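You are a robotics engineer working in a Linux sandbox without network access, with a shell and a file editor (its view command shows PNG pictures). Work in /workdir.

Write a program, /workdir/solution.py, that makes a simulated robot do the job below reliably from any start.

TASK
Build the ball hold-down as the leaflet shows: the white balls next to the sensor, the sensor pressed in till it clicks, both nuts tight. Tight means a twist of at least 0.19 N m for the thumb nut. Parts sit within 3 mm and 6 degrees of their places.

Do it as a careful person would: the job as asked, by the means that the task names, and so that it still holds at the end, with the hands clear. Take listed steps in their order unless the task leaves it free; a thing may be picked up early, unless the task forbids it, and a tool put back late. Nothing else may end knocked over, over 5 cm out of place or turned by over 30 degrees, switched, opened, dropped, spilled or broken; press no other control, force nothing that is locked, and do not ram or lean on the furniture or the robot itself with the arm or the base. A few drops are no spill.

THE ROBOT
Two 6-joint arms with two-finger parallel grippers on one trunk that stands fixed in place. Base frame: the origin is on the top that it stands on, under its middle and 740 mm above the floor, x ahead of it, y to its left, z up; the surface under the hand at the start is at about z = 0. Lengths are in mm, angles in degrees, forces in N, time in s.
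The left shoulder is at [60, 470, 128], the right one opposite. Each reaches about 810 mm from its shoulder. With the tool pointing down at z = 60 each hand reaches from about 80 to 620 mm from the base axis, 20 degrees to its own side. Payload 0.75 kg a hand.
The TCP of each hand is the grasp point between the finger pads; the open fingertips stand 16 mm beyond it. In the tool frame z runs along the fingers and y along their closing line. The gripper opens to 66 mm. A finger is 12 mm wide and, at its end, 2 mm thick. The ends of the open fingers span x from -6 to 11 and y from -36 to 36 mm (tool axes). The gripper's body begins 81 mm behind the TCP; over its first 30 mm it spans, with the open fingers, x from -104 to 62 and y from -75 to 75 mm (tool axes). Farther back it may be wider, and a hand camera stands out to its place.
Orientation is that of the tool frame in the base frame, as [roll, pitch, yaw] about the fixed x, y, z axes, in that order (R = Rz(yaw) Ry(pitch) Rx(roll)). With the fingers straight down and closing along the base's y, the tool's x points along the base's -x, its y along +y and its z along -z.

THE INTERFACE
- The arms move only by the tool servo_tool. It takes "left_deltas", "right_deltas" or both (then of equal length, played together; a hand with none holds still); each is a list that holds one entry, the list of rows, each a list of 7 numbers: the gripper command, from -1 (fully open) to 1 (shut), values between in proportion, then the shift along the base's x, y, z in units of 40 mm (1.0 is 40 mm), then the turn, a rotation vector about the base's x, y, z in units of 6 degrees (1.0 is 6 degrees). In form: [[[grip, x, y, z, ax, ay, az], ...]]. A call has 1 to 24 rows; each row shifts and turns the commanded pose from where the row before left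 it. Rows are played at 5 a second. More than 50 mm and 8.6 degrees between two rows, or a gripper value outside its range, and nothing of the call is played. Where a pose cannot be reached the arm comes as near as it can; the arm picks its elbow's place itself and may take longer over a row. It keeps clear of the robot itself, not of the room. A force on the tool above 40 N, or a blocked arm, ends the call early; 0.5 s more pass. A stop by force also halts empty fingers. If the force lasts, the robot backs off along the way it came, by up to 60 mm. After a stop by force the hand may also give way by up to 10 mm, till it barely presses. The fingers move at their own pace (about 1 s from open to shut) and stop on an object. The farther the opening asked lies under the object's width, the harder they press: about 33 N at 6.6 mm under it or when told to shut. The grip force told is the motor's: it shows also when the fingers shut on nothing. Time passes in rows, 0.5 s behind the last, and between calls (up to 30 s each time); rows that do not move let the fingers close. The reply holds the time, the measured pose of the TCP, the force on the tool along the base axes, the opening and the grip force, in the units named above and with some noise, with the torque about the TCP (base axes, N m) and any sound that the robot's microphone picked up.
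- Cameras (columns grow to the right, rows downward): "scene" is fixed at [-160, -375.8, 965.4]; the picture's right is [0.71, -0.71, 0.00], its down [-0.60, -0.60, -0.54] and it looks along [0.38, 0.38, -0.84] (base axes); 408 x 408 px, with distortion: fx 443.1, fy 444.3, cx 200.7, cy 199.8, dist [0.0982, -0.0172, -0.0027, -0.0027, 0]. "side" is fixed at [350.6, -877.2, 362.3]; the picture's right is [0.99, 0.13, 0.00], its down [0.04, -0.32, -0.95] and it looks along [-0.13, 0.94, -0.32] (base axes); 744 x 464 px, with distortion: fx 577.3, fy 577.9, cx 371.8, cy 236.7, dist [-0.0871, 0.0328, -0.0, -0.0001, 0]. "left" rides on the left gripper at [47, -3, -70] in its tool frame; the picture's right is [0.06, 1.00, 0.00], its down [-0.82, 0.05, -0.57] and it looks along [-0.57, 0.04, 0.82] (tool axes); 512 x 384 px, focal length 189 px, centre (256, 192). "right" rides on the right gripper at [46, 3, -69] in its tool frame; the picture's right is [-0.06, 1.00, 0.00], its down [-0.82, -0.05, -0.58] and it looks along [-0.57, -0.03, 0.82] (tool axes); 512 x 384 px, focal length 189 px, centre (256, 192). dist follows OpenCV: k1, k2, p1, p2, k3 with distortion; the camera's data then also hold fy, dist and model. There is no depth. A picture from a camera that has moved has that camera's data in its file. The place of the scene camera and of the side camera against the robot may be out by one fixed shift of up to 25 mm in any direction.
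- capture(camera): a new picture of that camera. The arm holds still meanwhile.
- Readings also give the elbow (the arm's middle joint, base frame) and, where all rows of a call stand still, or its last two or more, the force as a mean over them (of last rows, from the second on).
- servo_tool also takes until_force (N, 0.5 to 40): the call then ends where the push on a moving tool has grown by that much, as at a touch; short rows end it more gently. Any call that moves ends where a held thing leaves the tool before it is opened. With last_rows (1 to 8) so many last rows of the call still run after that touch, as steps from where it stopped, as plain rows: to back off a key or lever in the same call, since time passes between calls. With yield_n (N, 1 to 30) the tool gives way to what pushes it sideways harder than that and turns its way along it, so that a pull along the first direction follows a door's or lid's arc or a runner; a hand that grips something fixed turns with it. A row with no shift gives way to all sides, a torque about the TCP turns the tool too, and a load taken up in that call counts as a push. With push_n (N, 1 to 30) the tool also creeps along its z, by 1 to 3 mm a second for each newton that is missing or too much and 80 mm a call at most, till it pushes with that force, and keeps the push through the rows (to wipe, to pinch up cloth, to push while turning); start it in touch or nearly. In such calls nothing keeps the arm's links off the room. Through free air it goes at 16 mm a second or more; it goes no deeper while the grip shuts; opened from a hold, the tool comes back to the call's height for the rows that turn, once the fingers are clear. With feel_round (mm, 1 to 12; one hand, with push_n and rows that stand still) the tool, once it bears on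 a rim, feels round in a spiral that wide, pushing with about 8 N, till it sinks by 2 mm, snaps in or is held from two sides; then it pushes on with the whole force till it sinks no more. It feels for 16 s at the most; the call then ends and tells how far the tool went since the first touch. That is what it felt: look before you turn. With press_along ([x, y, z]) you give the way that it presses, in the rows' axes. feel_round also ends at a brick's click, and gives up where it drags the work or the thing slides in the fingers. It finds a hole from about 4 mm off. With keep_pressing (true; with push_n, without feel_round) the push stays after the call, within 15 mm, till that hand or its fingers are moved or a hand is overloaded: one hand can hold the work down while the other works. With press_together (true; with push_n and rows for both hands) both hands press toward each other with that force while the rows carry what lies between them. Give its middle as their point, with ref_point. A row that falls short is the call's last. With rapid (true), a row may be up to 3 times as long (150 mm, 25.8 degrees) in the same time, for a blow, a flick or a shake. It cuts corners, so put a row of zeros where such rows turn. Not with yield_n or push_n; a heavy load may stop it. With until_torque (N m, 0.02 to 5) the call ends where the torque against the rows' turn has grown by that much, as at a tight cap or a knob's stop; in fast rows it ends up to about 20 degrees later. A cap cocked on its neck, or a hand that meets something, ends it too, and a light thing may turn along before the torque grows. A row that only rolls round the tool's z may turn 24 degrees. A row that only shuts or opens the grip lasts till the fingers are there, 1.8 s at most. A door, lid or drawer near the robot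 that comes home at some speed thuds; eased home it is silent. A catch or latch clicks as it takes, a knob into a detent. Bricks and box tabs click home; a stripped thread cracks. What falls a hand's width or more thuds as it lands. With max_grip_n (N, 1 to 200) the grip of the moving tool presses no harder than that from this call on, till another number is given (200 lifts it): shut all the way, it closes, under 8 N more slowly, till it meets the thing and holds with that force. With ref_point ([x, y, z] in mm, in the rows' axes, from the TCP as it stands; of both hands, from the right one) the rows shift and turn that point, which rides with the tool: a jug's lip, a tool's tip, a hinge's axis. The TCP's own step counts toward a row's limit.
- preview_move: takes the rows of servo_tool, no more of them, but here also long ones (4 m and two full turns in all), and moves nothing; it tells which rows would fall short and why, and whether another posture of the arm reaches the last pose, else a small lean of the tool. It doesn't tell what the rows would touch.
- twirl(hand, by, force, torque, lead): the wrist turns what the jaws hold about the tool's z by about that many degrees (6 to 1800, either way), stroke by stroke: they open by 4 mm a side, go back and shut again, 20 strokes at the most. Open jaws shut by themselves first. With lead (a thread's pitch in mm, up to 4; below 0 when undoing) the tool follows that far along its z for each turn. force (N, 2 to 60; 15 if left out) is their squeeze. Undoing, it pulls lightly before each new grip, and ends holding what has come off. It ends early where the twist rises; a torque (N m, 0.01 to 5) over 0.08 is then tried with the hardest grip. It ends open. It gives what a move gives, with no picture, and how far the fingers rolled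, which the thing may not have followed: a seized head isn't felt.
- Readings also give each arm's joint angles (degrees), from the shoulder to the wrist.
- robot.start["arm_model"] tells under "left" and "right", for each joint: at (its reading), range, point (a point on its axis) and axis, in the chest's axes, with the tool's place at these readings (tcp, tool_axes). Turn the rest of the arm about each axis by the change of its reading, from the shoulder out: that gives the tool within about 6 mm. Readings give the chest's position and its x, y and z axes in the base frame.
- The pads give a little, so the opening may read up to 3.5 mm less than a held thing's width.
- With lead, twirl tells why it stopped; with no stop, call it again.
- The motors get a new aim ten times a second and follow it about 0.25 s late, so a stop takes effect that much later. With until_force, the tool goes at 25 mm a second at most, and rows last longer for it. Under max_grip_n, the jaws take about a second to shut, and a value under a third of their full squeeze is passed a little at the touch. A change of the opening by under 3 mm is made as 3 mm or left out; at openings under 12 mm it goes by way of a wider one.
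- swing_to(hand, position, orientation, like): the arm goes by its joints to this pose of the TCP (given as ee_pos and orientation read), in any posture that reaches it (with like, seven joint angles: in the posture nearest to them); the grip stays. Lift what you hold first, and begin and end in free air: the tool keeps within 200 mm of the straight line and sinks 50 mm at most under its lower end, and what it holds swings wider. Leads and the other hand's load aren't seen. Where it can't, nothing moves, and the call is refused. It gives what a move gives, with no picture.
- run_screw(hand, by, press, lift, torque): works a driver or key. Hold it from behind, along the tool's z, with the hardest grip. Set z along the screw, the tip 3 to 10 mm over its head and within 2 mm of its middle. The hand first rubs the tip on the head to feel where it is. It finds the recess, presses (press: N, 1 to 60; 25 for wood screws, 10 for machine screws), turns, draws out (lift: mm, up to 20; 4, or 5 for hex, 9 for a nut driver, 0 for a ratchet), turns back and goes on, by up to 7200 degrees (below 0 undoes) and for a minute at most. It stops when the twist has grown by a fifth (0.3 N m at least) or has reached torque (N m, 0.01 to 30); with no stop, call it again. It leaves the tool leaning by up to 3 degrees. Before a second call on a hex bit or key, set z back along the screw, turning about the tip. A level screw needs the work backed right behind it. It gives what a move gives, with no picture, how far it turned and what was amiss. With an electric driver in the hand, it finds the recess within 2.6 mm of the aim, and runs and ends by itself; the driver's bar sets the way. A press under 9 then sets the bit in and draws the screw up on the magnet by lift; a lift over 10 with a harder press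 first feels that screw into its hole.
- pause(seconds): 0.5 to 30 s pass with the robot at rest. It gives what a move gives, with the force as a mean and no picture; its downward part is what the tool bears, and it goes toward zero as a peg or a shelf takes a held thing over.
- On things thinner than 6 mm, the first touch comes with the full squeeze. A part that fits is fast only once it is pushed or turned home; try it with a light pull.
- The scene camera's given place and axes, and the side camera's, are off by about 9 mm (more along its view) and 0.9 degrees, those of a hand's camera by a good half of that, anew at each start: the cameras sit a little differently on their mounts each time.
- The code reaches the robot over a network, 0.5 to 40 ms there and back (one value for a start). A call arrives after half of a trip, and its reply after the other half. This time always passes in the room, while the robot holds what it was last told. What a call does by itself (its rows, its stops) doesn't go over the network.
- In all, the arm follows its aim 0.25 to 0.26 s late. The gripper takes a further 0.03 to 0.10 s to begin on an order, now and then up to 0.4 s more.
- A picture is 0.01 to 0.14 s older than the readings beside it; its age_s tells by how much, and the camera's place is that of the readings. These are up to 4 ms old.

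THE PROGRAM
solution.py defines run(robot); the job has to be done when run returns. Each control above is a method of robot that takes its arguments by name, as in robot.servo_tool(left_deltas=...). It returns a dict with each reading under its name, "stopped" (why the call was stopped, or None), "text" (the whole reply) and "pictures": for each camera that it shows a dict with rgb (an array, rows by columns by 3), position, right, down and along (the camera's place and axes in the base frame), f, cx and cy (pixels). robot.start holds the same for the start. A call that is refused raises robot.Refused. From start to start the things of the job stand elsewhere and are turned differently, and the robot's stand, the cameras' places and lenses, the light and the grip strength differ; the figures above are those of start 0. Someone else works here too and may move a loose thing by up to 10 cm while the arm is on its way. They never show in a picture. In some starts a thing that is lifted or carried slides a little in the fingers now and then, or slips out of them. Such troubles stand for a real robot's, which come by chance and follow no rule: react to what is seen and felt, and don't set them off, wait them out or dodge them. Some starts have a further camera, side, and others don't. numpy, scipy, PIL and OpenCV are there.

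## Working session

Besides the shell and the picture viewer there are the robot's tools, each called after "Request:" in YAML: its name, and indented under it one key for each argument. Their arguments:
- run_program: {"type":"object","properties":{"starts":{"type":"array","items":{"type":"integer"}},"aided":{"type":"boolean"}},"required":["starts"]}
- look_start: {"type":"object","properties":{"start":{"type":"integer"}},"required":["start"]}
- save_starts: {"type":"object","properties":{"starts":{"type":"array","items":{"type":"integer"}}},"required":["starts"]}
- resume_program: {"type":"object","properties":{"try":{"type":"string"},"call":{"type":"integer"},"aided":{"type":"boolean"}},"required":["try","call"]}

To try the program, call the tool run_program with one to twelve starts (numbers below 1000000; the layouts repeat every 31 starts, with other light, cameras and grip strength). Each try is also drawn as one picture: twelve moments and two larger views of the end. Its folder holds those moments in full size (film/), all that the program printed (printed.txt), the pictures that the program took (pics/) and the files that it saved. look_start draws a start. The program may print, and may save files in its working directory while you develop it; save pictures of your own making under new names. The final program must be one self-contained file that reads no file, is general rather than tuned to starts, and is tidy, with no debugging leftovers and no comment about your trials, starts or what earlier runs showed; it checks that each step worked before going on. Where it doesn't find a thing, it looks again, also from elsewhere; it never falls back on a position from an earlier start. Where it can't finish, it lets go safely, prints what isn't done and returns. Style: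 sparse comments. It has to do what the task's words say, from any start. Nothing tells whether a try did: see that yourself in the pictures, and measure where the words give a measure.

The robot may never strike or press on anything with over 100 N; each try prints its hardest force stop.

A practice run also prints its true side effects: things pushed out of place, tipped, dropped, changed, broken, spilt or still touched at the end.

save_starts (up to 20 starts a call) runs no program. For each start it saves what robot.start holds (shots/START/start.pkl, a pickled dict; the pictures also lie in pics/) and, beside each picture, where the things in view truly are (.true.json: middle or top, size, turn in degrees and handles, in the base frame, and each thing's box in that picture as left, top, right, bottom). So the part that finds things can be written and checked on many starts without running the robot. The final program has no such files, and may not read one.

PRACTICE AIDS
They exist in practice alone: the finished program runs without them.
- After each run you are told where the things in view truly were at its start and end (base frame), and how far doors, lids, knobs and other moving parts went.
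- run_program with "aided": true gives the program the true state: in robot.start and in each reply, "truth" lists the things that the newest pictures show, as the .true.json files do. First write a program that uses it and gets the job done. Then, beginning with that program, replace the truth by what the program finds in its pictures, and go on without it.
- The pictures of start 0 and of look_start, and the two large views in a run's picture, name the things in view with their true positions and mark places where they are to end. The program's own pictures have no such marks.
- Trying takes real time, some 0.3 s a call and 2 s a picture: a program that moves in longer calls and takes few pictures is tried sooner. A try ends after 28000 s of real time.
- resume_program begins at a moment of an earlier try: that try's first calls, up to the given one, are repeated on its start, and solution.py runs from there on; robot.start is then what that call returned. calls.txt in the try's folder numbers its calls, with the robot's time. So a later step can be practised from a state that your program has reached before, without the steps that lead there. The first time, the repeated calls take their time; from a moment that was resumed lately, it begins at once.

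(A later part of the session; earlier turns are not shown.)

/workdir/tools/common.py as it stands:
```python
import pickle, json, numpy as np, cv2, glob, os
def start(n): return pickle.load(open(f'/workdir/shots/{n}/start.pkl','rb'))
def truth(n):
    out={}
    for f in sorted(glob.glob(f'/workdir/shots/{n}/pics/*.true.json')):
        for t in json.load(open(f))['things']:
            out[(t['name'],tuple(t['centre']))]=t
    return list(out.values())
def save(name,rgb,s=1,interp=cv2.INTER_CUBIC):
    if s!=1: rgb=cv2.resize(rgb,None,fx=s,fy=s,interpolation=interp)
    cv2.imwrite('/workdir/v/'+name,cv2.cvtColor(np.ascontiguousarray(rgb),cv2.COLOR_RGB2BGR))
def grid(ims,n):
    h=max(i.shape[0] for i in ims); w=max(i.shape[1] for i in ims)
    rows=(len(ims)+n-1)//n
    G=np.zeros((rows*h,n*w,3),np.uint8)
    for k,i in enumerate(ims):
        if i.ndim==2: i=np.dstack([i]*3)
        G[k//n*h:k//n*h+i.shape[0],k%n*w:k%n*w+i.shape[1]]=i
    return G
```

```bash
cd /workdir; grep -v "^left_\|^right_\|^chest" runs/004_start0/printed.txt | cut -c1-200; ls runs/004_start0/pics; python3 -c "
import sys; sys.path.insert(0,'tools')
from common import *
fs=sorted(glob.glob('runs/004_start0/pics/0*_left.png'))[1:]
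ims=[cv2.imread(f)[::-1,::-1,::-1] for f in fs]
save('a.png',grid(ims,3))
"
```

```text
['stopped', 'text', 'clock', 'left_ee_pos', 'left_orientation', 'left_wrist_force', 'left_ft_torque', 'left_gripper_width', 'left_gripper_force', 'left_joint angles', 'left_elbow', 'right_ee_pos', 'ri
['Refused', 'start']
move [340, 100, 260] 2 -> [337.7, 97.4, 261.1] [180.0, 0.1, 179.7] 1.0 None [] 1.19
clock: 1.0
left joints allow a turn about the tool's z of: [220.0, -120.0]
dict_keys(['stopped', 'text', 'clock', 'left_ee_pos', 'left_orientation', 'left_wrist_force', 'left_ft_torque', 'left_gripper_width', 'left_gripper_force', 'left_joint angles', 'left_elbow', 'right_ee
zero [337.8, 97.5, 261.2] [179.9, 0.1, 179.7] 1.7
zero [337.9, 97.5, 261.3] [179.9, 0.1, 179.7] 2.5
zero [337.8, 97.6, 261.3] [179.9, 0.1, 179.7] 3.2
move [420, 60, 230] 5 -> [421.9, 64.6, 232.8] [-179.1, 29.8, 179.8] 4.8 None [] 1.35
0.81 dict_keys(['stopped', 'text', 'taken', 'pictures'])
move [470, 70, 220] 3 -> [464.2, 69.6, 213.7] [179.2, 34.5, 179.8] 6.0 None [] 1.09
1.11 dict_keys(['stopped', 'text', 'taken', 'pictures'])
move [470, -20, 220] 4 -> [472.8, 8.7, 212.1] [178.9, 34.6, 179.6] 7.2 None [] 0.98
0.82 dict_keys(['stopped', 'text', 'taken', 'pictures'])
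move [470, -100, 220] 5 -> [473.4, 8.8, 217.1] [179.7, 35.1, -179.9] 8.0 None [] 1.01
0.77 dict_keys(['stopped', 'text', 'taken', 'pictures'])
move [430, -100, 140] 6 -> [469.4, 0.4, 217.0] [-178.9, 35.9, -179.2] 8.9 None [] 1.07
0.75 dict_keys(['stopped', 'text', 'taken', 'pictures'])
move [430, -20, 140] 4 -> [427.9, -20.7, 119.1] [177.5, 34.0, 178.4] 10.3 None [] 1.44
0.81 dict_keys(['stopped', 'text', 'taken', 'pictures'])
move [430, 70, 140] 4 -> [430.5, 68.2, 145.8] [-179.4, 35.1, -179.9] 11.7 None [] 1.25
1.18 dict_keys(['stopped', 'text', 'taken', 'pictures'])
taken
move [340, 100, 260] 6 -> [341.5, 103.5, 270.5] [-179.8, 1.0, -178.9] 13.5 None [] 1.67
[-1, 0.025, 0, 0, 0, 0, 0] 1 -> [340.9, 102.7, 271.7] [-179.9, 0.6, -179.0] [-2.3, 3.1, -2.5] 14.3 None
[-1, 0.025, 0, 0, 0, 0, 0] 1 -> [341.6, 101.9, 270.9] [-179.9, 0.6, -179.0] [-3.0, 2.0, -2.0] 15.0 None
[-1, 0.025, 0, 0, 0, 0, 0] 1 -> [341.7, 101.9, 270.9] [-179.9, 0.6, -179.0] [-2.7, 1.9, -1.9] 15.8 None
[-1, 0.025, 0, 0, 0, 0, 0] 1 -> [342.5, 101.3, 271.6] [-179.9, 0.6, -179.0] [-2.5, 2.7, -1.8] 16.5 None
[-1, 0.025, 0, 0, 0, 0, 0] 1 -> [343.5, 101.7, 271.6] [-179.9, 0.6, -178.9] [-1.0, 0.8, -1.7] 17.3 None
[-1, 0.025, 0, 0, 0, 0, 0] 1 -> [344.1, 102.4, 272.0] [-179.9, 0.6, -178.9] [-2.4, 3.0, -1.9] 18.0 None
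[-1, 0.025, 0, 0, 0, 0, 0] 1 -> [345.2, 101.6, 271.5] [-179.9, 0.6, -179.0] [-2.2, 2.6, -2.2] 18.8 None
[-1, 0.025, 0, 0, 0, 0, 0] 1 -> [346.7, 101.5, 271.4] [-179.9, 0.6, -178.9] [-2.9, 2.2, -2.0] 19.5 None
[-1, -0.025, 0, 0, 0, 0, 0] 1 -> [346.7, 101.5, 271.5] [-179.9, 0.6, -178.9] [-1.4, 0.5, -1.0] 20.3 None
[-1, -0.025, 0, 0, 0, 0, 0] 1 -> [347.1, 101.2, 270.8] [-179.8, 0.7, -178.9] [2.3, -2.5, 0.8] 21.0 None
[-1, -0.025, 0, 0, 0, 0, 0] 1 -> [347.0, 101.3, 270.6] [-179.8, 0.6, -178.9] [1.5, -1.9, 0.8] 21.8 None
[-1, -0.025, 0, 0, 0, 0, 0] 1 -> [346.7, 101.2, 267.6] [179.9, 0.4, -178.9] [1.2, -3.4, 1.8] 22.5 None
[-1, -0.025, 0, 0, 0, 0, 0] 1 -> [346.7, 101.4, 264.5] [179.6, 0.2, -178.9] [2.5, -3.8, 1.3] 23.3 None
[-1, -0.025, 0, 0, 0, 0, 0] 1 -> [345.9, 101.0, 264.3] [179.6, 0.2, -178.9] [0.1, -1.9, -0.3] 24.0 None
[-1, -0.025, 0, 0, 0, 0, 0] 1 -> [344.7, 100.0, 264.1] [179.6, 0.1, -178.8] [2.1, -3.7, 1.7] 24.8 None
[-1, -0.025, 0, 0, 0, 0, 0] 1 -> [344.3, 100.0, 263.7] [179.7, 0.1, -178.8] [2.0, -2.8, 1.1] 25.5 None
[-1, 0, 0.025, 0, 0, 0, 0] 1 -> [343.4, 101.0, 264.5] [179.7, 0.1, -178.8] [3.8, -2.7, 2.2] 26.3 None
[-1, 0, 0.025, 0, 0, 0, 0] 1 -> [343.2, 101.3, 264.1] [179.7, 0.1, -178.8] [2.7, -2.9, 2.2] 27.0 None
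[-1, 0, 0.025, 0, 0, 0, 0] 1 -> [343.1, 101.4, 264.6] [179.7, 0.1, -178.8] [2.5, -3.4, 2.3] 27.8 None
[-1, 0, 0.025, 0, 0, 0, 0] 1 -> [342.2, 102.4, 264.4] [179.7, 0.1, -178.8] [3.2, -4.0, 1.6] 28.5 None
[-1, 0, 0.025, 0, 0, 0, 0] 1 -> [342.1, 102.5, 264.9] [179.8, 0.1, -178.8] [2.4, -4.2, 1.5] 29.3 None
[-1, 0, 0.025, 0, 0, 0, 0] 1 -> [341.6, 103.3, 264.7] [179.7, 0.1, -178.8] [2.5, -3.3, 1.8] 30.0 None
[-1, 0, 0.025, 0, 0, 0, 0] 1 -> [341.3, 103.8, 264.9] [179.7, 0.1, -178.8] [2.0, -3.9, 1.1] 30.8 None
[-1, 0, 0.025, 0, 0, 0, 0] 1 -> [341.5, 103.9, 263.7] [179.7, 0.1, -178.8] [2.6, -3.6, 1.2] 31.5 None
[-1, 0, -0.025, 0, 0, 0, 0] 1 -> [340.9, 104.8, 263.9] [179.7, 0.1, -178.9] [2.7, -2.9, 2.8] 32.3 None
[-1, 0, -0.025, 0, 0, 0, 0] 1 -> [340.8, 105.0, 264.0] [179.7, 0.0, -178.9] [0.6, -0.5, -1.0] 33.0 None
[-1, 0, -0.025, 0, 0, 0, 0] 1 -> [340.8, 105.1, 264.1] [179.7, 0.0, -178.9] [0.4, -0.3, -1.1] 33.8 None
[-1, 0, -0.025, 0, 0, 0, 0] 1 -> [340.6, 105.2, 265.0] [179.7, 0.1, -178.9] [-0.9, 1.3, -2.2] 34.5 None
[-1, 0, -0.025, 0, 0, 0, 0] 1 -> [340.8, 105.1, 267.9] [-180.0, 0.2, -178.9] [-0.8, 2.0, -2.0] 35.3 None
[-1, 0, -0.025, 0, 0, 0, 0] 1 -> [340.7, 104.7, 271.6] [-179.7, 0.5, -178.9] [-2.3, 3.1, -2.1] 36.0 None
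[-1, 0, -0.025, 0, 0, 0, 0] 1 -> [341.0, 104.3, 271.5] [-179.7, 0.5, -178.9] [-1.7, 3.7, -2.8] 36.8 None
[-1, 0, -0.025, 0, 0, 0, 0] 1 -> [341.7, 103.6, 271.3] [-179.7, 0.5, -178.9] [-2.5, 2.2, -1.6] 37.5 None
[-1, 0, 0, 0.025, 0, 0, 0] 1 -> [341.2, 103.3, 271.5] [-179.7, 0.4, -178.8] [-2.0, 3.1, -2.0] 38.3 None
[-1, 0, 0, 0.025, 0, 0, 0] 1 -> [340.7, 103.5, 272.9] [-179.7, 0.4, -178.8] [-2.4, 3.2, -2.1] 39.0 None
[-1, 0, 0, 0.025, 0, 0, 0] 1 -> [340.9, 103.3, 273.0] [-179.8, 0.4, -178.8] [-2.3, 2.4, -1.6] 39.8 None
[-1, 0, 0, 0.025, 0, 0, 0] 1 -> [340.8, 103.5, 274.5] [-179.7, 0.4, -178.8] [-2.1, 3.0, -2.3] 40.5 None
[-1, 0, 0, 0.025, 0, 0, 0] 1 -> [341.2, 103.1, 276.0] [-179.7, 0.5, -178.8] [-2.9, 2.8, -1.9] 41.3 None
[-1, 0, 0, 0.025, 0, 0, 0] 1 -> [340.9, 103.2, 277.5] [-179.7, 0.4, -178.8] [-2.2, 3.7, -2.2] 42.0 None
[-1, 0, 0, 0.025, 0, 0, 0] 1 -> [340.6, 103.1, 279.2] [-179.7, 0.4, -178.8] [-2.7, 3.0, -2.3] 42.8 None
[-1, 0, 0, 0.025, 0, 0, 0] 1 -> [341.0, 102.8, 279.6] [-179.7, 0.5, -178.8] [-2.4, 4.3, -1.6] 43.5 None
[-1, 0, 0, -0.025, 0, 0, 0] 1 -> [341.5, 102.0, 279.7] [-179.5, 0.6, -178.8] [-0.3, -0.4, 0.9] 44.3 None
[-1, 0, 0, -0.025, 0, 0, 0] 1 -> [341.9, 101.3, 278.2] [-179.5, 0.6, -178.8] [1.8, -1.2, 1.4] 45.0 None
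[-1, 0, 0, -0.025, 0, 0, 0] 1 -> [342.1, 101.1, 276.1] [-179.7, 0.5, -178.8] [1.7, -1.5, 2.4] 45.8 None
[-1, 0, 0, -0.025, 0, 0, 0] 1 -> [342.5, 100.9, 274.2] [-179.7, 0.5, -178.8] [0.8, -2.0, 2.5] 46.5 None
[-1, 0, 0, -0.025, 0, 0, 0] 1 -> [342.4, 100.9, 274.1] [-179.7, 0.4, -178.8] [0.5, -1.6, 1.9] 47.3 None
[-1, 0, 0, -0.025, 0, 0, 0] 1 -> [342.6, 100.4, 271.7] [-179.8, 0.4, -178.8] [1.5, -2.3, 1.4] 48.0 None
[-1, 0, 0, -0.025, 0, 0, 0] 1 -> [342.5, 100.3, 269.0] [180.0, 0.2, -178.8] [2.2, -3.2, 1.4] 48.8 None
[-1, 0, 0, -0.025, 0, 0, 0] 1 -> [342.7, 100.2, 266.3] [179.8, 0.1, -178.8] [1.8, -2.6, 1.4] 49.5 None
000_left.json
000_left.png
000_right.json
000_right.png
000_scene.json
000_scene.png
000_side.json
000_side.png
006_left.json
006_left.png
009_left.json
009_left.png
011_left.json
011_left.png
013_left.json
013_left.png
015_left.json
015_left.png
017_left.json
017_left.png
020_left.json
020_left.png
```

View /workdir/v/a.png

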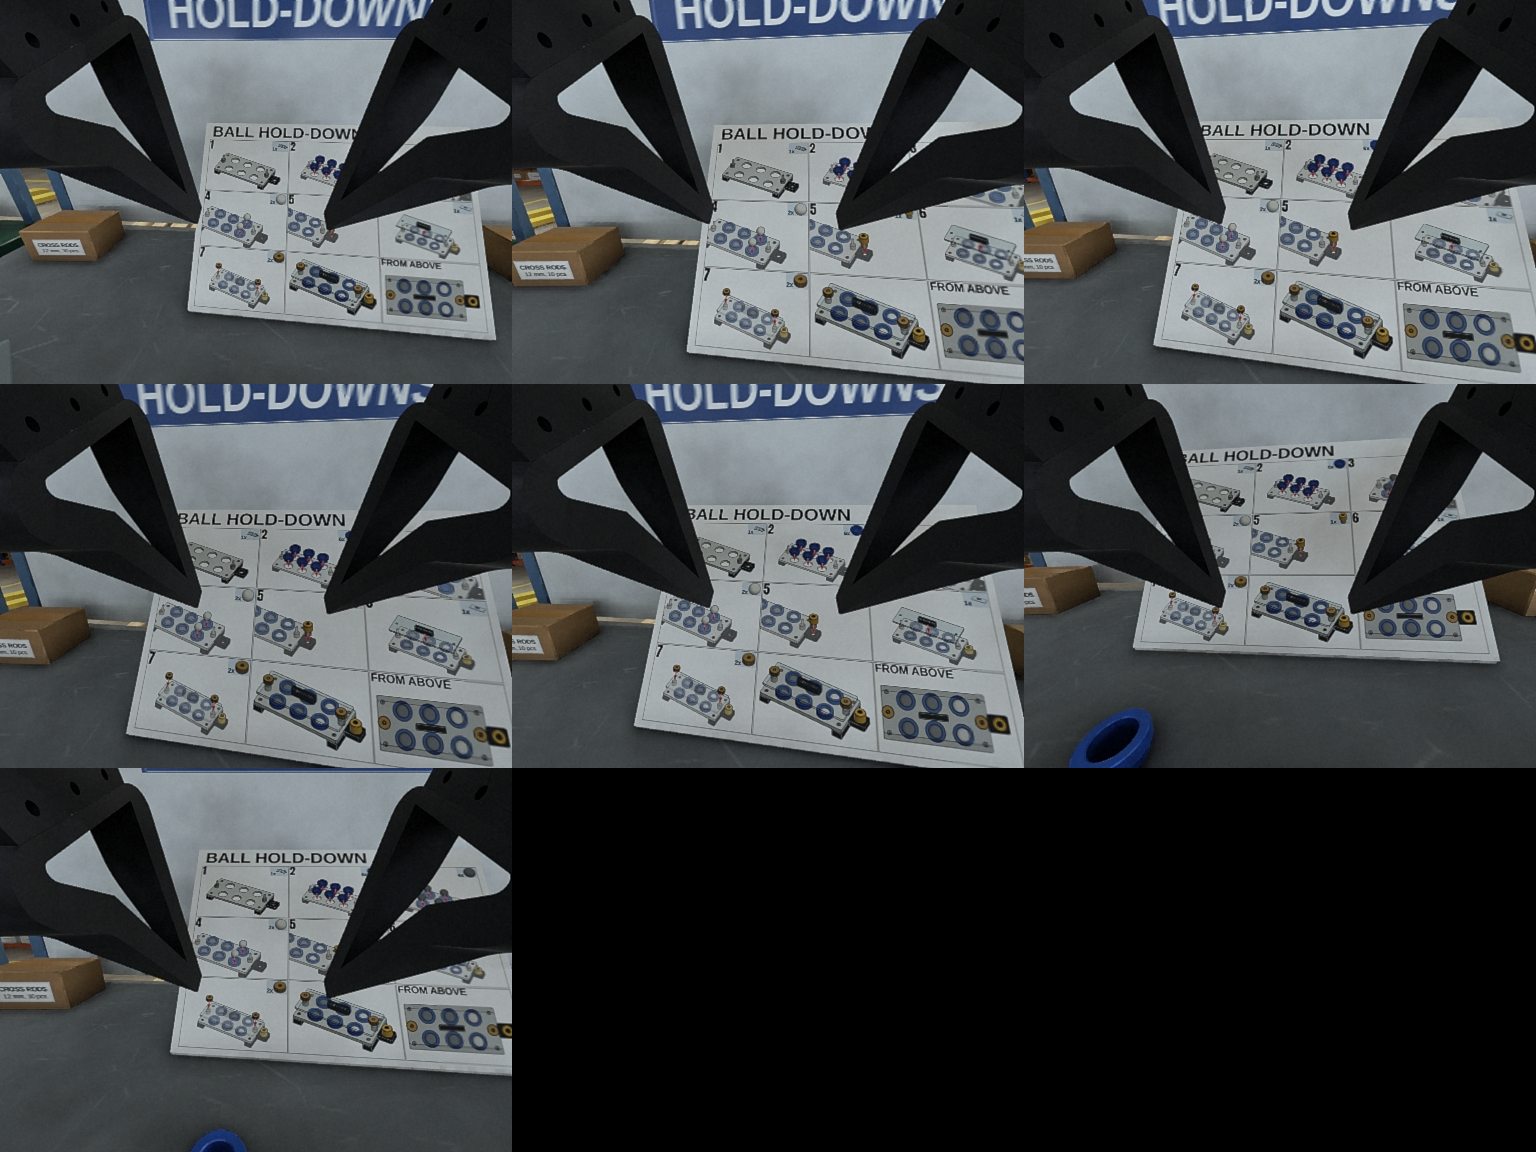

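```bash
cd /workdir; cat > tools/explib.py <<'EOF'
import numpy as np, time, pickle
from scipy.spatial.transform import Rotation as Rot
DOWN=Rot.from_euler('xyz',[180,0,180],degrees=True)
def ori(yaw=0,tilt=0,side=0):
    return Rot.from_euler('z',yaw,degrees=True)*Rot.from_euler('x',side,degrees=True)*Rot.from_euler('y',-tilt,degrees=True)*DOWN
class X:
    def __init__(s,robot):
        s.r=robot; s.last=robot.start; s.log=[]; s.n=0
        s.cmd={h:s.pose(h) for h in('left','right')}; s.g={'left':-1,'right':-1}
    def pose(s,h):
        return np.array(s.last[h+'_ee_pos']), Rot.from_euler('xyz',s.last[h+'_orientation'],degrees=True)
    def rec(s,kind,r,**k):
        s.n+=1
        if 'clock' in r: s.last=r
        e=dict(n=s.n,kind=kind,r={a:b for a,b in s.last.items() if a!='pictures'},cmd={h:(c[0].copy(),c[1].as_matrix()) for h,c in s.cmd.items()},**k)
        if r.get('pictures'): e['pictures']=r['pictures']
        s.log.append(e)
    def path(s,h,poses,g=None,**k):
        if g is not None: s.g[h]=g
        rows=[]; p0,R0=s.cmd[h]
        for p,R in poses:
            rows.append([float(s.g[h]),*map(float,(np.array(p)-p0)/40),*map(float,np.degrees((R*R0.inv()).as_rotvec())/6)]); p0,R0=np.array(p,float),R
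        r=s.r.servo_tool(**{h+'_deltas':[rows]},**k); s.cmd[h]=(p0,R0)
        s.rec('move',r,h=h); return r
    def move(s,h,p,R,g=None,step=25,quiet=False,**k):
        p0,R0=s.cmd[h]; d=np.array(p)-p0; w=(R*R0.inv()).as_rotvec()
        n=int(max(1,np.ceil(np.linalg.norm(d)/step),np.ceil(np.degrees(np.linalg.norm(w))/8)))
        ps=[(p0+d*i/n,Rot.from_rotvec(w*i/n)*R0) for i in range(1,n+1)]
        for i in range(0,n,24): r=s.path(h,ps[i:i+24],g,**k)
        if not quiet: print(s.n,h,np.round(p,1),'->',r[h+'_ee_pos'],r[h+'_orientation'],r[h+'_wrist_force'],r[h+'_gripper_width'],r['clock'],r['stopped'],s.extra(r))
        return r
    def extra(s,r): return [l for l in r['text'].split('\n') if not l.startswith(('left','right','chest','clock'))]
    def cap(s,c,tag=''):
        r=s.r.capture(camera=c); s.rec('cap',r,h=c,tag=tag); return r['pictures'][c]
    def look(s,h,target,dist,yaw=0,tilt=0,side=0,tag=''):
        R=ori(yaw,tilt,side); cam=np.array([47,0,-70.]); ray=np.array([-0.3,0,0.954])
        p=np.array(target)-R.apply(cam+dist*ray)
        s.move(h,p,R); return s.cap(h,tag)
    def save(s): pickle.dump(s.log,open('log.pkl','wb'))
EOF
cat > tools/e2.py <<'EOF'
def run(robot):
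    x=X(robot)
    try:
        C=[332,40,31]
        for h,sg in(('left',1),('right',-1)):
            if h=='left':
                x.move('right',[300,-330,220],ori())
                views=[(C,230,0,-10,0),(C,200,-50,-10,0),(C,180,-50,0,0),(C,180,-90,0,0),(C,200,-90,15,0),(C,200,-90,-15,0),(C,200,-50,0,15),(C,200,-50,0,-15),(C,200,-130,0,0),(C,200,20,0,0),([332,-50,31],140,-70,20,0),([332,-70,21],150,-90,0,0),([332,120,31],140,-90,10,0),
                       ([373,412,10],220,-35,-10,0),([373,412,10],170,-35,0,0),([373,412,10],170,55,0,0),([373,412,10],170,0,30,0),([395,256,10],130,-30,0,0),([395,256,10],140,-30,35,0),([189,254,10],130,-60,0,0),([150,200,10],280,-60,0,0)]
            else:
                x.move('left',[300,330,220],ori())
                views=[([379,-376,12],130,0,0,0),([379,-376,12],130,60,0,0),([379,-376,12],140,20,35,0),([379,-376,12],140,-60,25,0),([401,-284,7],120,30,0,0),([401,-284,7],130,30,35,0),([270,-200,20],200,50,0,0),([266,-180,25],130,50,0,0),([140,-167,13],130,70,0,0),
                       ([332,-70,21],150,90,0,0),([332,-70,21],140,70,35,0),(C,200,60,10,0),(C,200,90,10,0),(C,200,30,10,0),(C,230,60,20,0),(C,200,60,10,15),(C,200,60,10,-15)]
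            for t,d,yaw,tilt,side in views:
                p,R=x.cmd[h]
                if p[2]<110: x.move(h,[p[0],p[1],110],R,quiet=True)
                R=ori(yaw,tilt,side); p=np.array(t)-R.apply(np.array([47,0,-70.])+d*np.array([-0.3,0,0.954]))
                if p[2]<110: x.move(h,[p[0],p[1],110],R,quiet=True)
                x.look(h,t,d,yaw,tilt,side)
            p,R=x.cmd[h]
            x.move(h,[p[0],p[1],200],R,quiet=True)
        for g in (0,0.5,1):
            x.move('right',*x.cmd['right'],g=g); x.cap('right')
    finally: x.save()
EOF
cat tools/explib.py tools/e2.py > solution.py
```

```text
(no output)
```

Request:
run_program:
  starts: [0]

```text
start 0: the program ran to its end; ended at 118 s after 124 calls; force stops 0; side effects: none; picture: runs/005_start0/film.png
truly, at the start (base frame, mm): ball carrier middle [332.0, 40.0, 31.0], turned -90.0 degrees; ball cup middle [237.0, 53.0, 11.0], turned -2.0 degrees; ball cup middle [425.0, 87.0, 11.0], turned -97.0 degrees; ball cup middle [131.0, 79.0, 11.0], turned -92.0 degrees; ball cup middle [95.0, 288.0, 11.0], turned -65.0 degrees; ball cup middle [395.0, 256.0, 11.0], turned 5.0 degrees; ball cup middle [189.0, 254.0, 11.0], turned -124.0 degrees; steel ball middle [266.0, -180.0, 25.0], turned -56.0 degrees; steel ball middle [140.0, -167.0, 13.0], turned -153.0 degrees; steel ball middle [300.0, -245.0, 22.0], turned -84.0 degrees; steel ball middle [178.0, -213.0, 13.0], turned 92.0 degrees; nylon ball middle [265.0, -134.0, 25.0], turned -29.0 degrees; nylon ball middle [251.0, -251.0, 22.0], turned -84.0 degrees; ball cover middle [373.0, 412.0, 14.0], turned -35.0 degrees; thumb nut middle [397.0, -177.0, 7.0], turned -144.0 degrees; thumb nut middle [401.0, -284.0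, 7.0], turned 128.0 degrees
truly, at the end (base frame, mm): ball carrier middle [332.0, 40.0, 31.0], turned -90.0 degrees; ball cup middle [237.0, 53.0, 11.0], turned -2.0 degrees; ball cup middle [425.0, 87.0, 11.0], turned -97.0 degrees; ball cup middle [131.0, 79.0, 11.0], turned -92.0 degrees; ball cup middle [95.0, 288.0, 11.0], turned -65.0 degrees; ball cup middle [395.0, 256.0, 11.0], turned 5.0 degrees; ball cup middle [189.0, 254.0, 11.0], turned -124.0 degrees; steel ball middle [266.0, -180.0, 25.0], turned -56.0 degrees; steel ball middle [140.0, -167.0, 13.0], turned -153.0 degrees; steel ball middle [300.0, -245.0, 22.0], turned -84.0 degrees; steel ball middle [178.0, -213.0, 13.0], turned 92.0 degrees; nylon ball middle [265.0, -134.0, 25.0], turned -29.0 degrees; nylon ball middle [251.0, -251.0, 22.0], turned -84.0 degrees; ball cover middle [373.0, 412.0, 14.0], turned -35.0 degrees; thumb nut middle [397.0, -177.0, 7.0], turned -144.0 degrees; thumb nut middle [401.0, -284.0, 7.0], turned 128.0 degrees
0.3, -0.4, 0.6] 65.9 56.4 None []
60 left [131.5 232.  207.1] -> [128.8, 245.9, 208.7] [-180.0, 5.3, 123.9] [0.1, 0.2, -0.8] 65.9 58.9 None []
63 left [300 330 220] -> [296.0, 340.7, 222.4] [179.9, 5.7, -176.8] [-1.4, 1.6, -1.8] 65.9 61.9 None []
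65 right [ 387. -376.   66.] -> [385.1, -376.1, 72.0] [179.6, 0.6, -179.9] [0.7, 0.4, 1.2] 65.9 64.6 None []
69 right [ 383.  -369.1   66. ] -> [383.4, -370.6, 70.7] [179.0, 0.4, -120.4] [0.4, -0.2, 1.2] 65.9 68.7 None []
73 right [ 348.6 -387.1   66.9] -> [348.1, -387.8, 74.2] [179.2, 35.7, -160.2] [-0.4, 0.2, 1.0] 65.9 72.6 None []
77 right [ 367.8 -356.7   71.7] -> [367.9, -356.2, 76.3] [179.8, 25.8, 120.3] [0.6, 0.4, 0.4] 65.9 77.4 None []
81 right [ 410.5 -278.5   51.5] -> [411.2, -277.3, 55.2] [179.4, 0.4, -150.0] [0.3, 0.4, 0.4] 65.9 82.5 None []
85 right [ 379.8 -296.2   55.8] -> [378.9, -296.1, 60.9] [179.4, 35.2, -150.3] [0.2, 0.0, 1.7] 65.9 86.4 None []
88 right [ 261.6 -210.   140.8] -> [258.8, -213.9, 140.8] [179.3, 0.1, -130.0] [-1.7, -1.8, -1.5] 65.9 89.4 None []
91 right [ 271.1 -173.9   79. ] -> [272.2, -173.7, 82.2] [179.4, 0.6, -130.1] [0.6, 0.2, 0.8] 65.9 91.3 None []
95 right [ 142.7 -159.5   67. ] -> [145.2, -158.7, 72.7] [179.4, 0.4, -110.1] [0.4, 0.4, 1.4] 65.9 95.1 None []
99 right [332.  -68.   94.1] -> [330.2, -68.1, 95.8] [179.1, 0.4, -90.2] [0.4, 0.9, 0.4] 65.9 99.2 None []
103 right [ 320.9 -100.4   75.9] -> [318.6, -99.3, 79.8] [178.9, 35.2, -110.0] [-0.3, -0.6, 1.3] 65.9 102.7 None []
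106 right [315.1  10.7 147.7] -> [314.3, 5.0, 143.9] [179.4, 9.4, -119.9] [-2.2, -2.3, -1.4] 65.9 105.2 None []
108 right [332.    6.2 147.7] -> [328.9, 4.3, 143.7] [178.6, 9.7, -90.0] [-2.3, -3.3, -1.2] 65.9 106.8 None []
110 right [302.7  23.1 147.7] -> [303.2, 20.1, 142.7] [-179.8, 9.5, -149.6] [-1.8, -4.8, -1.1] 65.9 109.0 None []
112 right [296.1 -22.2 163.9] -> [294.8, -19.3, 154.1] [179.7, 18.7, -120.2] [1.2, 3.4, -0.6] 65.9 110.5 None []
114 right [341.3  -4.4 143.7] -> [339.7, -6.0, 136.3] [164.3, 9.1, -123.2] [-2.5, -3.8, -0.6] 65.9 111.8 None []
116 right [289.   25.8 143.7] -> [285.8, 24.4, 138.9] [-165.6, 9.0, -116.9] [-2.3, -4.2, -0.4] 65.9 113.3 None []
119 right [289.   25.8 200. ] -> [287.2, 25.1, 195.0] [-165.3, 8.9, -117.3] [-0.4, -1.4, -0.7] 33.1 115.6 None []
121 right [289.   25.8 200. ] -> [287.3, 25.1, 195.0] [-165.3, 8.9, -117.3] [0.2, -2.5, -0.4] 17.2 116.6 None []
123 right [289.   25.8 200. ] -> [287.3, 25.2, 195.0] [-165.3, 9.0, -117.3] [-1.3, -1.8, -0.1] 0.0 117.6 None []
```

```bash
cd /workdir; ls runs/*/ | tail -12; cat runs/005_start0/printed.txt
```

```text
pics
printed.txt
solution.py

runs/005_start0/:
calls.txt
film
film.png
log.pkl
pics
printed.txt
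solution.py
1 right [ 300 -330  220] -> [301.7, -327.0, 222.0] [-180.0, 0.2, 179.9] [0.3, 1.2, 0.7] 65.9 1.4 None []
2 left [336.3  40.  182. ] -> [336.6, 43.9, 183.0] [179.8, -9.9, -179.8] [-2.4, 3.8, -1.6] 65.9 2.5 None []
4 left [337.3  33.7 152.2] -> [338.1, 35.0, 155.8] [-178.9, -10.1, 130.6] [1.0, -0.5, -0.3] 65.9 4.5 None []
6 left [327.5  45.4 132.7] -> [329.3, 46.0, 125.1] [-179.0, -1.5, 130.5] [3.2, -4.0, 1.3] 65.9 5.6 None []
8 left [332.   47.  132.7] -> [328.1, 48.5, 129.6] [-177.8, -0.8, 90.0] [-1.2, 2.0, -1.5] 65.9 7.3 None []
10 left [332.   83.8 144.3] -> [330.2, 84.9, 139.4] [-177.6, 14.0, 90.4] [2.0, -2.8, 0.1] 65.9 8.5 None []
12 left [332.   21.3 151. ] -> [332.0, 25.0, 152.7] [-178.2, -12.9, 89.9] [-1.4, 3.6, -0.7] 65.9 9.9 None []
14 left [299.7  29.9 147.7] -> [298.9, 34.4, 139.3] [165.7, 0.3, 129.2] [2.2, -3.0, 0.6] 65.9 11.7 None []
16 left [347.6  70.1 147.7] -> [348.9, 75.1, 141.9] [-164.4, 0.5, 130.9] [3.0, -3.1, -0.8] 65.9 13.1 None []
18 left [340.4  50.  151.8] -> [338.9, 57.5, 151.3] [-177.3, 2.2, 50.7] [-1.3, 2.6, -0.7] 65.9 15.9 None []
20 left [319.8  35.6 151.8] -> [318.9, 42.9, 151.9] [179.7, 2.6, -160.3] [-0.8, 2.4, -0.9] 65.9 20.3 None []
23 left [326.2 -34.   92.4] -> [322.9, -29.3, 97.5] [-178.6, 21.8, 109.8] [-0.6, 0.3, -0.3] 65.9 24.1 None []
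27 left [332.  -72.   94.1] -> [330.8, -59.2, 82.3] [-178.6, 4.8, 94.3] [2.2, -5.1, -0.2] 65.9 27.1 None []
31 left [332.  126.1  94.5] -> [327.8, 136.4, 100.6] [-178.5, 16.0, 93.9] [-0.3, -0.6, 0.9] 65.9 30.9 None []
34 left [377.6 408.8 151.1] -> [371.3, 421.0, 151.5] [-179.5, -4.8, 148.5] [-0.6, 1.3, -1.5] 65.9 34.7 None []
37 left [369.7 414.3 102.2] -> [366.2, 425.2, 109.3] [-179.4, 6.1, 148.9] [-0.6, 0.1, 1.6] 65.9 36.4 None []
41 left [370.7 408.7 102.2] -> [367.7, 420.7, 111.5] [-179.9, 6.5, -121.0] [0.6, 0.8, 1.2] 65.9 41.1 None []
45 left [323.4 412.   87.8] -> [318.9, 423.4, 98.3] [-177.1, 36.3, -175.2] [0.4, 1.2, 1.2] 65.9 44.8 None []
49 left [401.9 252.   64. ] -> [396.8, 265.1, 71.4] [-179.6, 6.0, 154.0] [1.1, -0.1, 0.6] 65.9 48.8 None []
53 left [367.  272.2  64.9] -> [365.3, 283.6, 72.0] [-176.2, 41.1, 155.7] [0.5, -0.9, 0.6] 65.9 52.3 None []
57 left [193.  247.1  64. ] -> [189.5, 258.0, 74.4] [-179.7, 6.5, 124.2] [0.3, -0.4, 0.6] 65.9 56.4 None []
60 left [131.5 232.  207.1] -> [128.8, 245.9, 208.7] [-180.0, 5.3, 123.9] [0.1, 0.2, -0.8] 65.9 58.9 None []
63 left [300 330 220] -> [296.0, 340.7, 222.4] [179.9, 5.7, -176.8] [-1.4, 1.6, -1.8] 65.9 61.9 None []
65 right [ 387. -376.   66.] -> [385.1, -376.1, 72.0] [179.6, 0.6, -179.9] [0.7, 0.4, 1.2] 65.9 64.6 None []
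69 right [ 383.  -369.1   66. ] -> [383.4, -370.6, 70.7] [179.0, 0.4, -120.4] [0.4, -0.2, 1.2] 65.9 68.7 None []
73 right [ 348.6 -387.1   66.9] -> [348.1, -387.8, 74.2] [179.2, 35.7, -160.2] [-0.4, 0.2, 1.0] 65.9 72.6 None []
77 right [ 367.8 -356.7   71.7] -> [367.9, -356.2, 76.3] [179.8, 25.8, 120.3] [0.6, 0.4, 0.4] 65.9 77.4 None []
81 right [ 410.5 -278.5   51.5] -> [411.2, -277.3, 55.2] [179.4, 0.4, -150.0] [0.3, 0.4, 0.4] 65.9 82.5 None []
85 right [ 379.8 -296.2   55.8] -> [378.9, -296.1, 60.9] [179.4, 35.2, -150.3] [0.2, 0.0, 1.7] 65.9 86.4 None []
88 right [ 261.6 -210.   140.8] -> [258.8, -213.9, 140.8] [179.3, 0.1, -130.0] [-1.7, -1.8, -1.5] 65.9 89.4 None []
91 right [ 271.1 -173.9   79. ] -> [272.2, -173.7, 82.2] [179.4, 0.6, -130.1] [0.6, 0.2, 0.8] 65.9 91.3 None []
95 right [ 142.7 -159.5   67. ] -> [145.2, -158.7, 72.7] [179.4, 0.4, -110.1] [0.4, 0.4, 1.4] 65.9 95.1 None []
99 right [332.  -68.   94.1] -> [330.2, -68.1, 95.8] [179.1, 0.4, -90.2] [0.4, 0.9, 0.4] 65.9 99.2 None []
103 right [ 320.9 -100.4   75.9] -> [318.6, -99.3, 79.8] [178.9, 35.2, -110.0] [-0.3, -0.6, 1.3] 65.9 102.7 None []
106 right [315.1  10.7 147.7] -> [314.3, 5.0, 143.9] [179.4, 9.4, -119.9] [-2.2, -2.3, -1.4] 65.9 105.2 None []
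108 right [332.    6.2 147.7] -> [328.9, 4.3, 143.7] [178.6, 9.7, -90.0] [-2.3, -3.3, -1.2] 65.9 106.8 None []
110 right [302.7  23.1 147.7] -> [303.2, 20.1, 142.7] [-179.8, 9.5, -149.6] [-1.8, -4.8, -1.1] 65.9 109.0 None []
112 right [296.1 -22.2 163.9] -> [294.8, -19.3, 154.1] [179.7, 18.7, -120.2] [1.2, 3.4, -0.6] 65.9 110.5 None []
114 right [341.3  -4.4 143.7] -> [339.7, -6.0, 136.3] [164.3, 9.1, -123.2] [-2.5, -3.8, -0.6] 65.9 111.8 None []
116 right [289.   25.8 143.7] -> [285.8, 24.4, 138.9] [-165.6, 9.0, -116.9] [-2.3, -4.2, -0.4] 65.9 113.3 None []
119 right [289.   25.8 200. ] -> [287.2, 25.1, 195.0] [-165.3, 8.9, -117.3] [-0.4, -1.4, -0.7] 33.1 115.6 None []
121 right [289.   25.8 200. ] -> [287.3, 25.1, 195.0] [-165.3, 8.9, -117.3] [0.2, -2.5, -0.4] 17.2 116.6 None []
123 right [289.   25.8 200. ] -> [287.3, 25.2, 195.0] [-165.3, 9.0, -117.3] [-1.3, -1.8, -0.1] 0.0 117.6 None []
```

```bash
cd /workdir; python3 -c "
import sys; sys.path.insert(0,'tools')
from common import *
L=pickle.load(open('runs/005_start0/log.pkl','rb'))
ims=[]
for e in L:
    if e['kind']=='cap':
        im=np.ascontiguousarray(e['pictures'][e['h']]['rgb'][::-1,::-1]); cv2.putText(im,str(e['n']),(5,25),0,0.8,(255,255,0),2); ims.append(im)
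print(len(ims))
for i in range(4): save(f'a{i}.png',grid(ims[i*12:i*12+12],3))
"
```

```text
41
```

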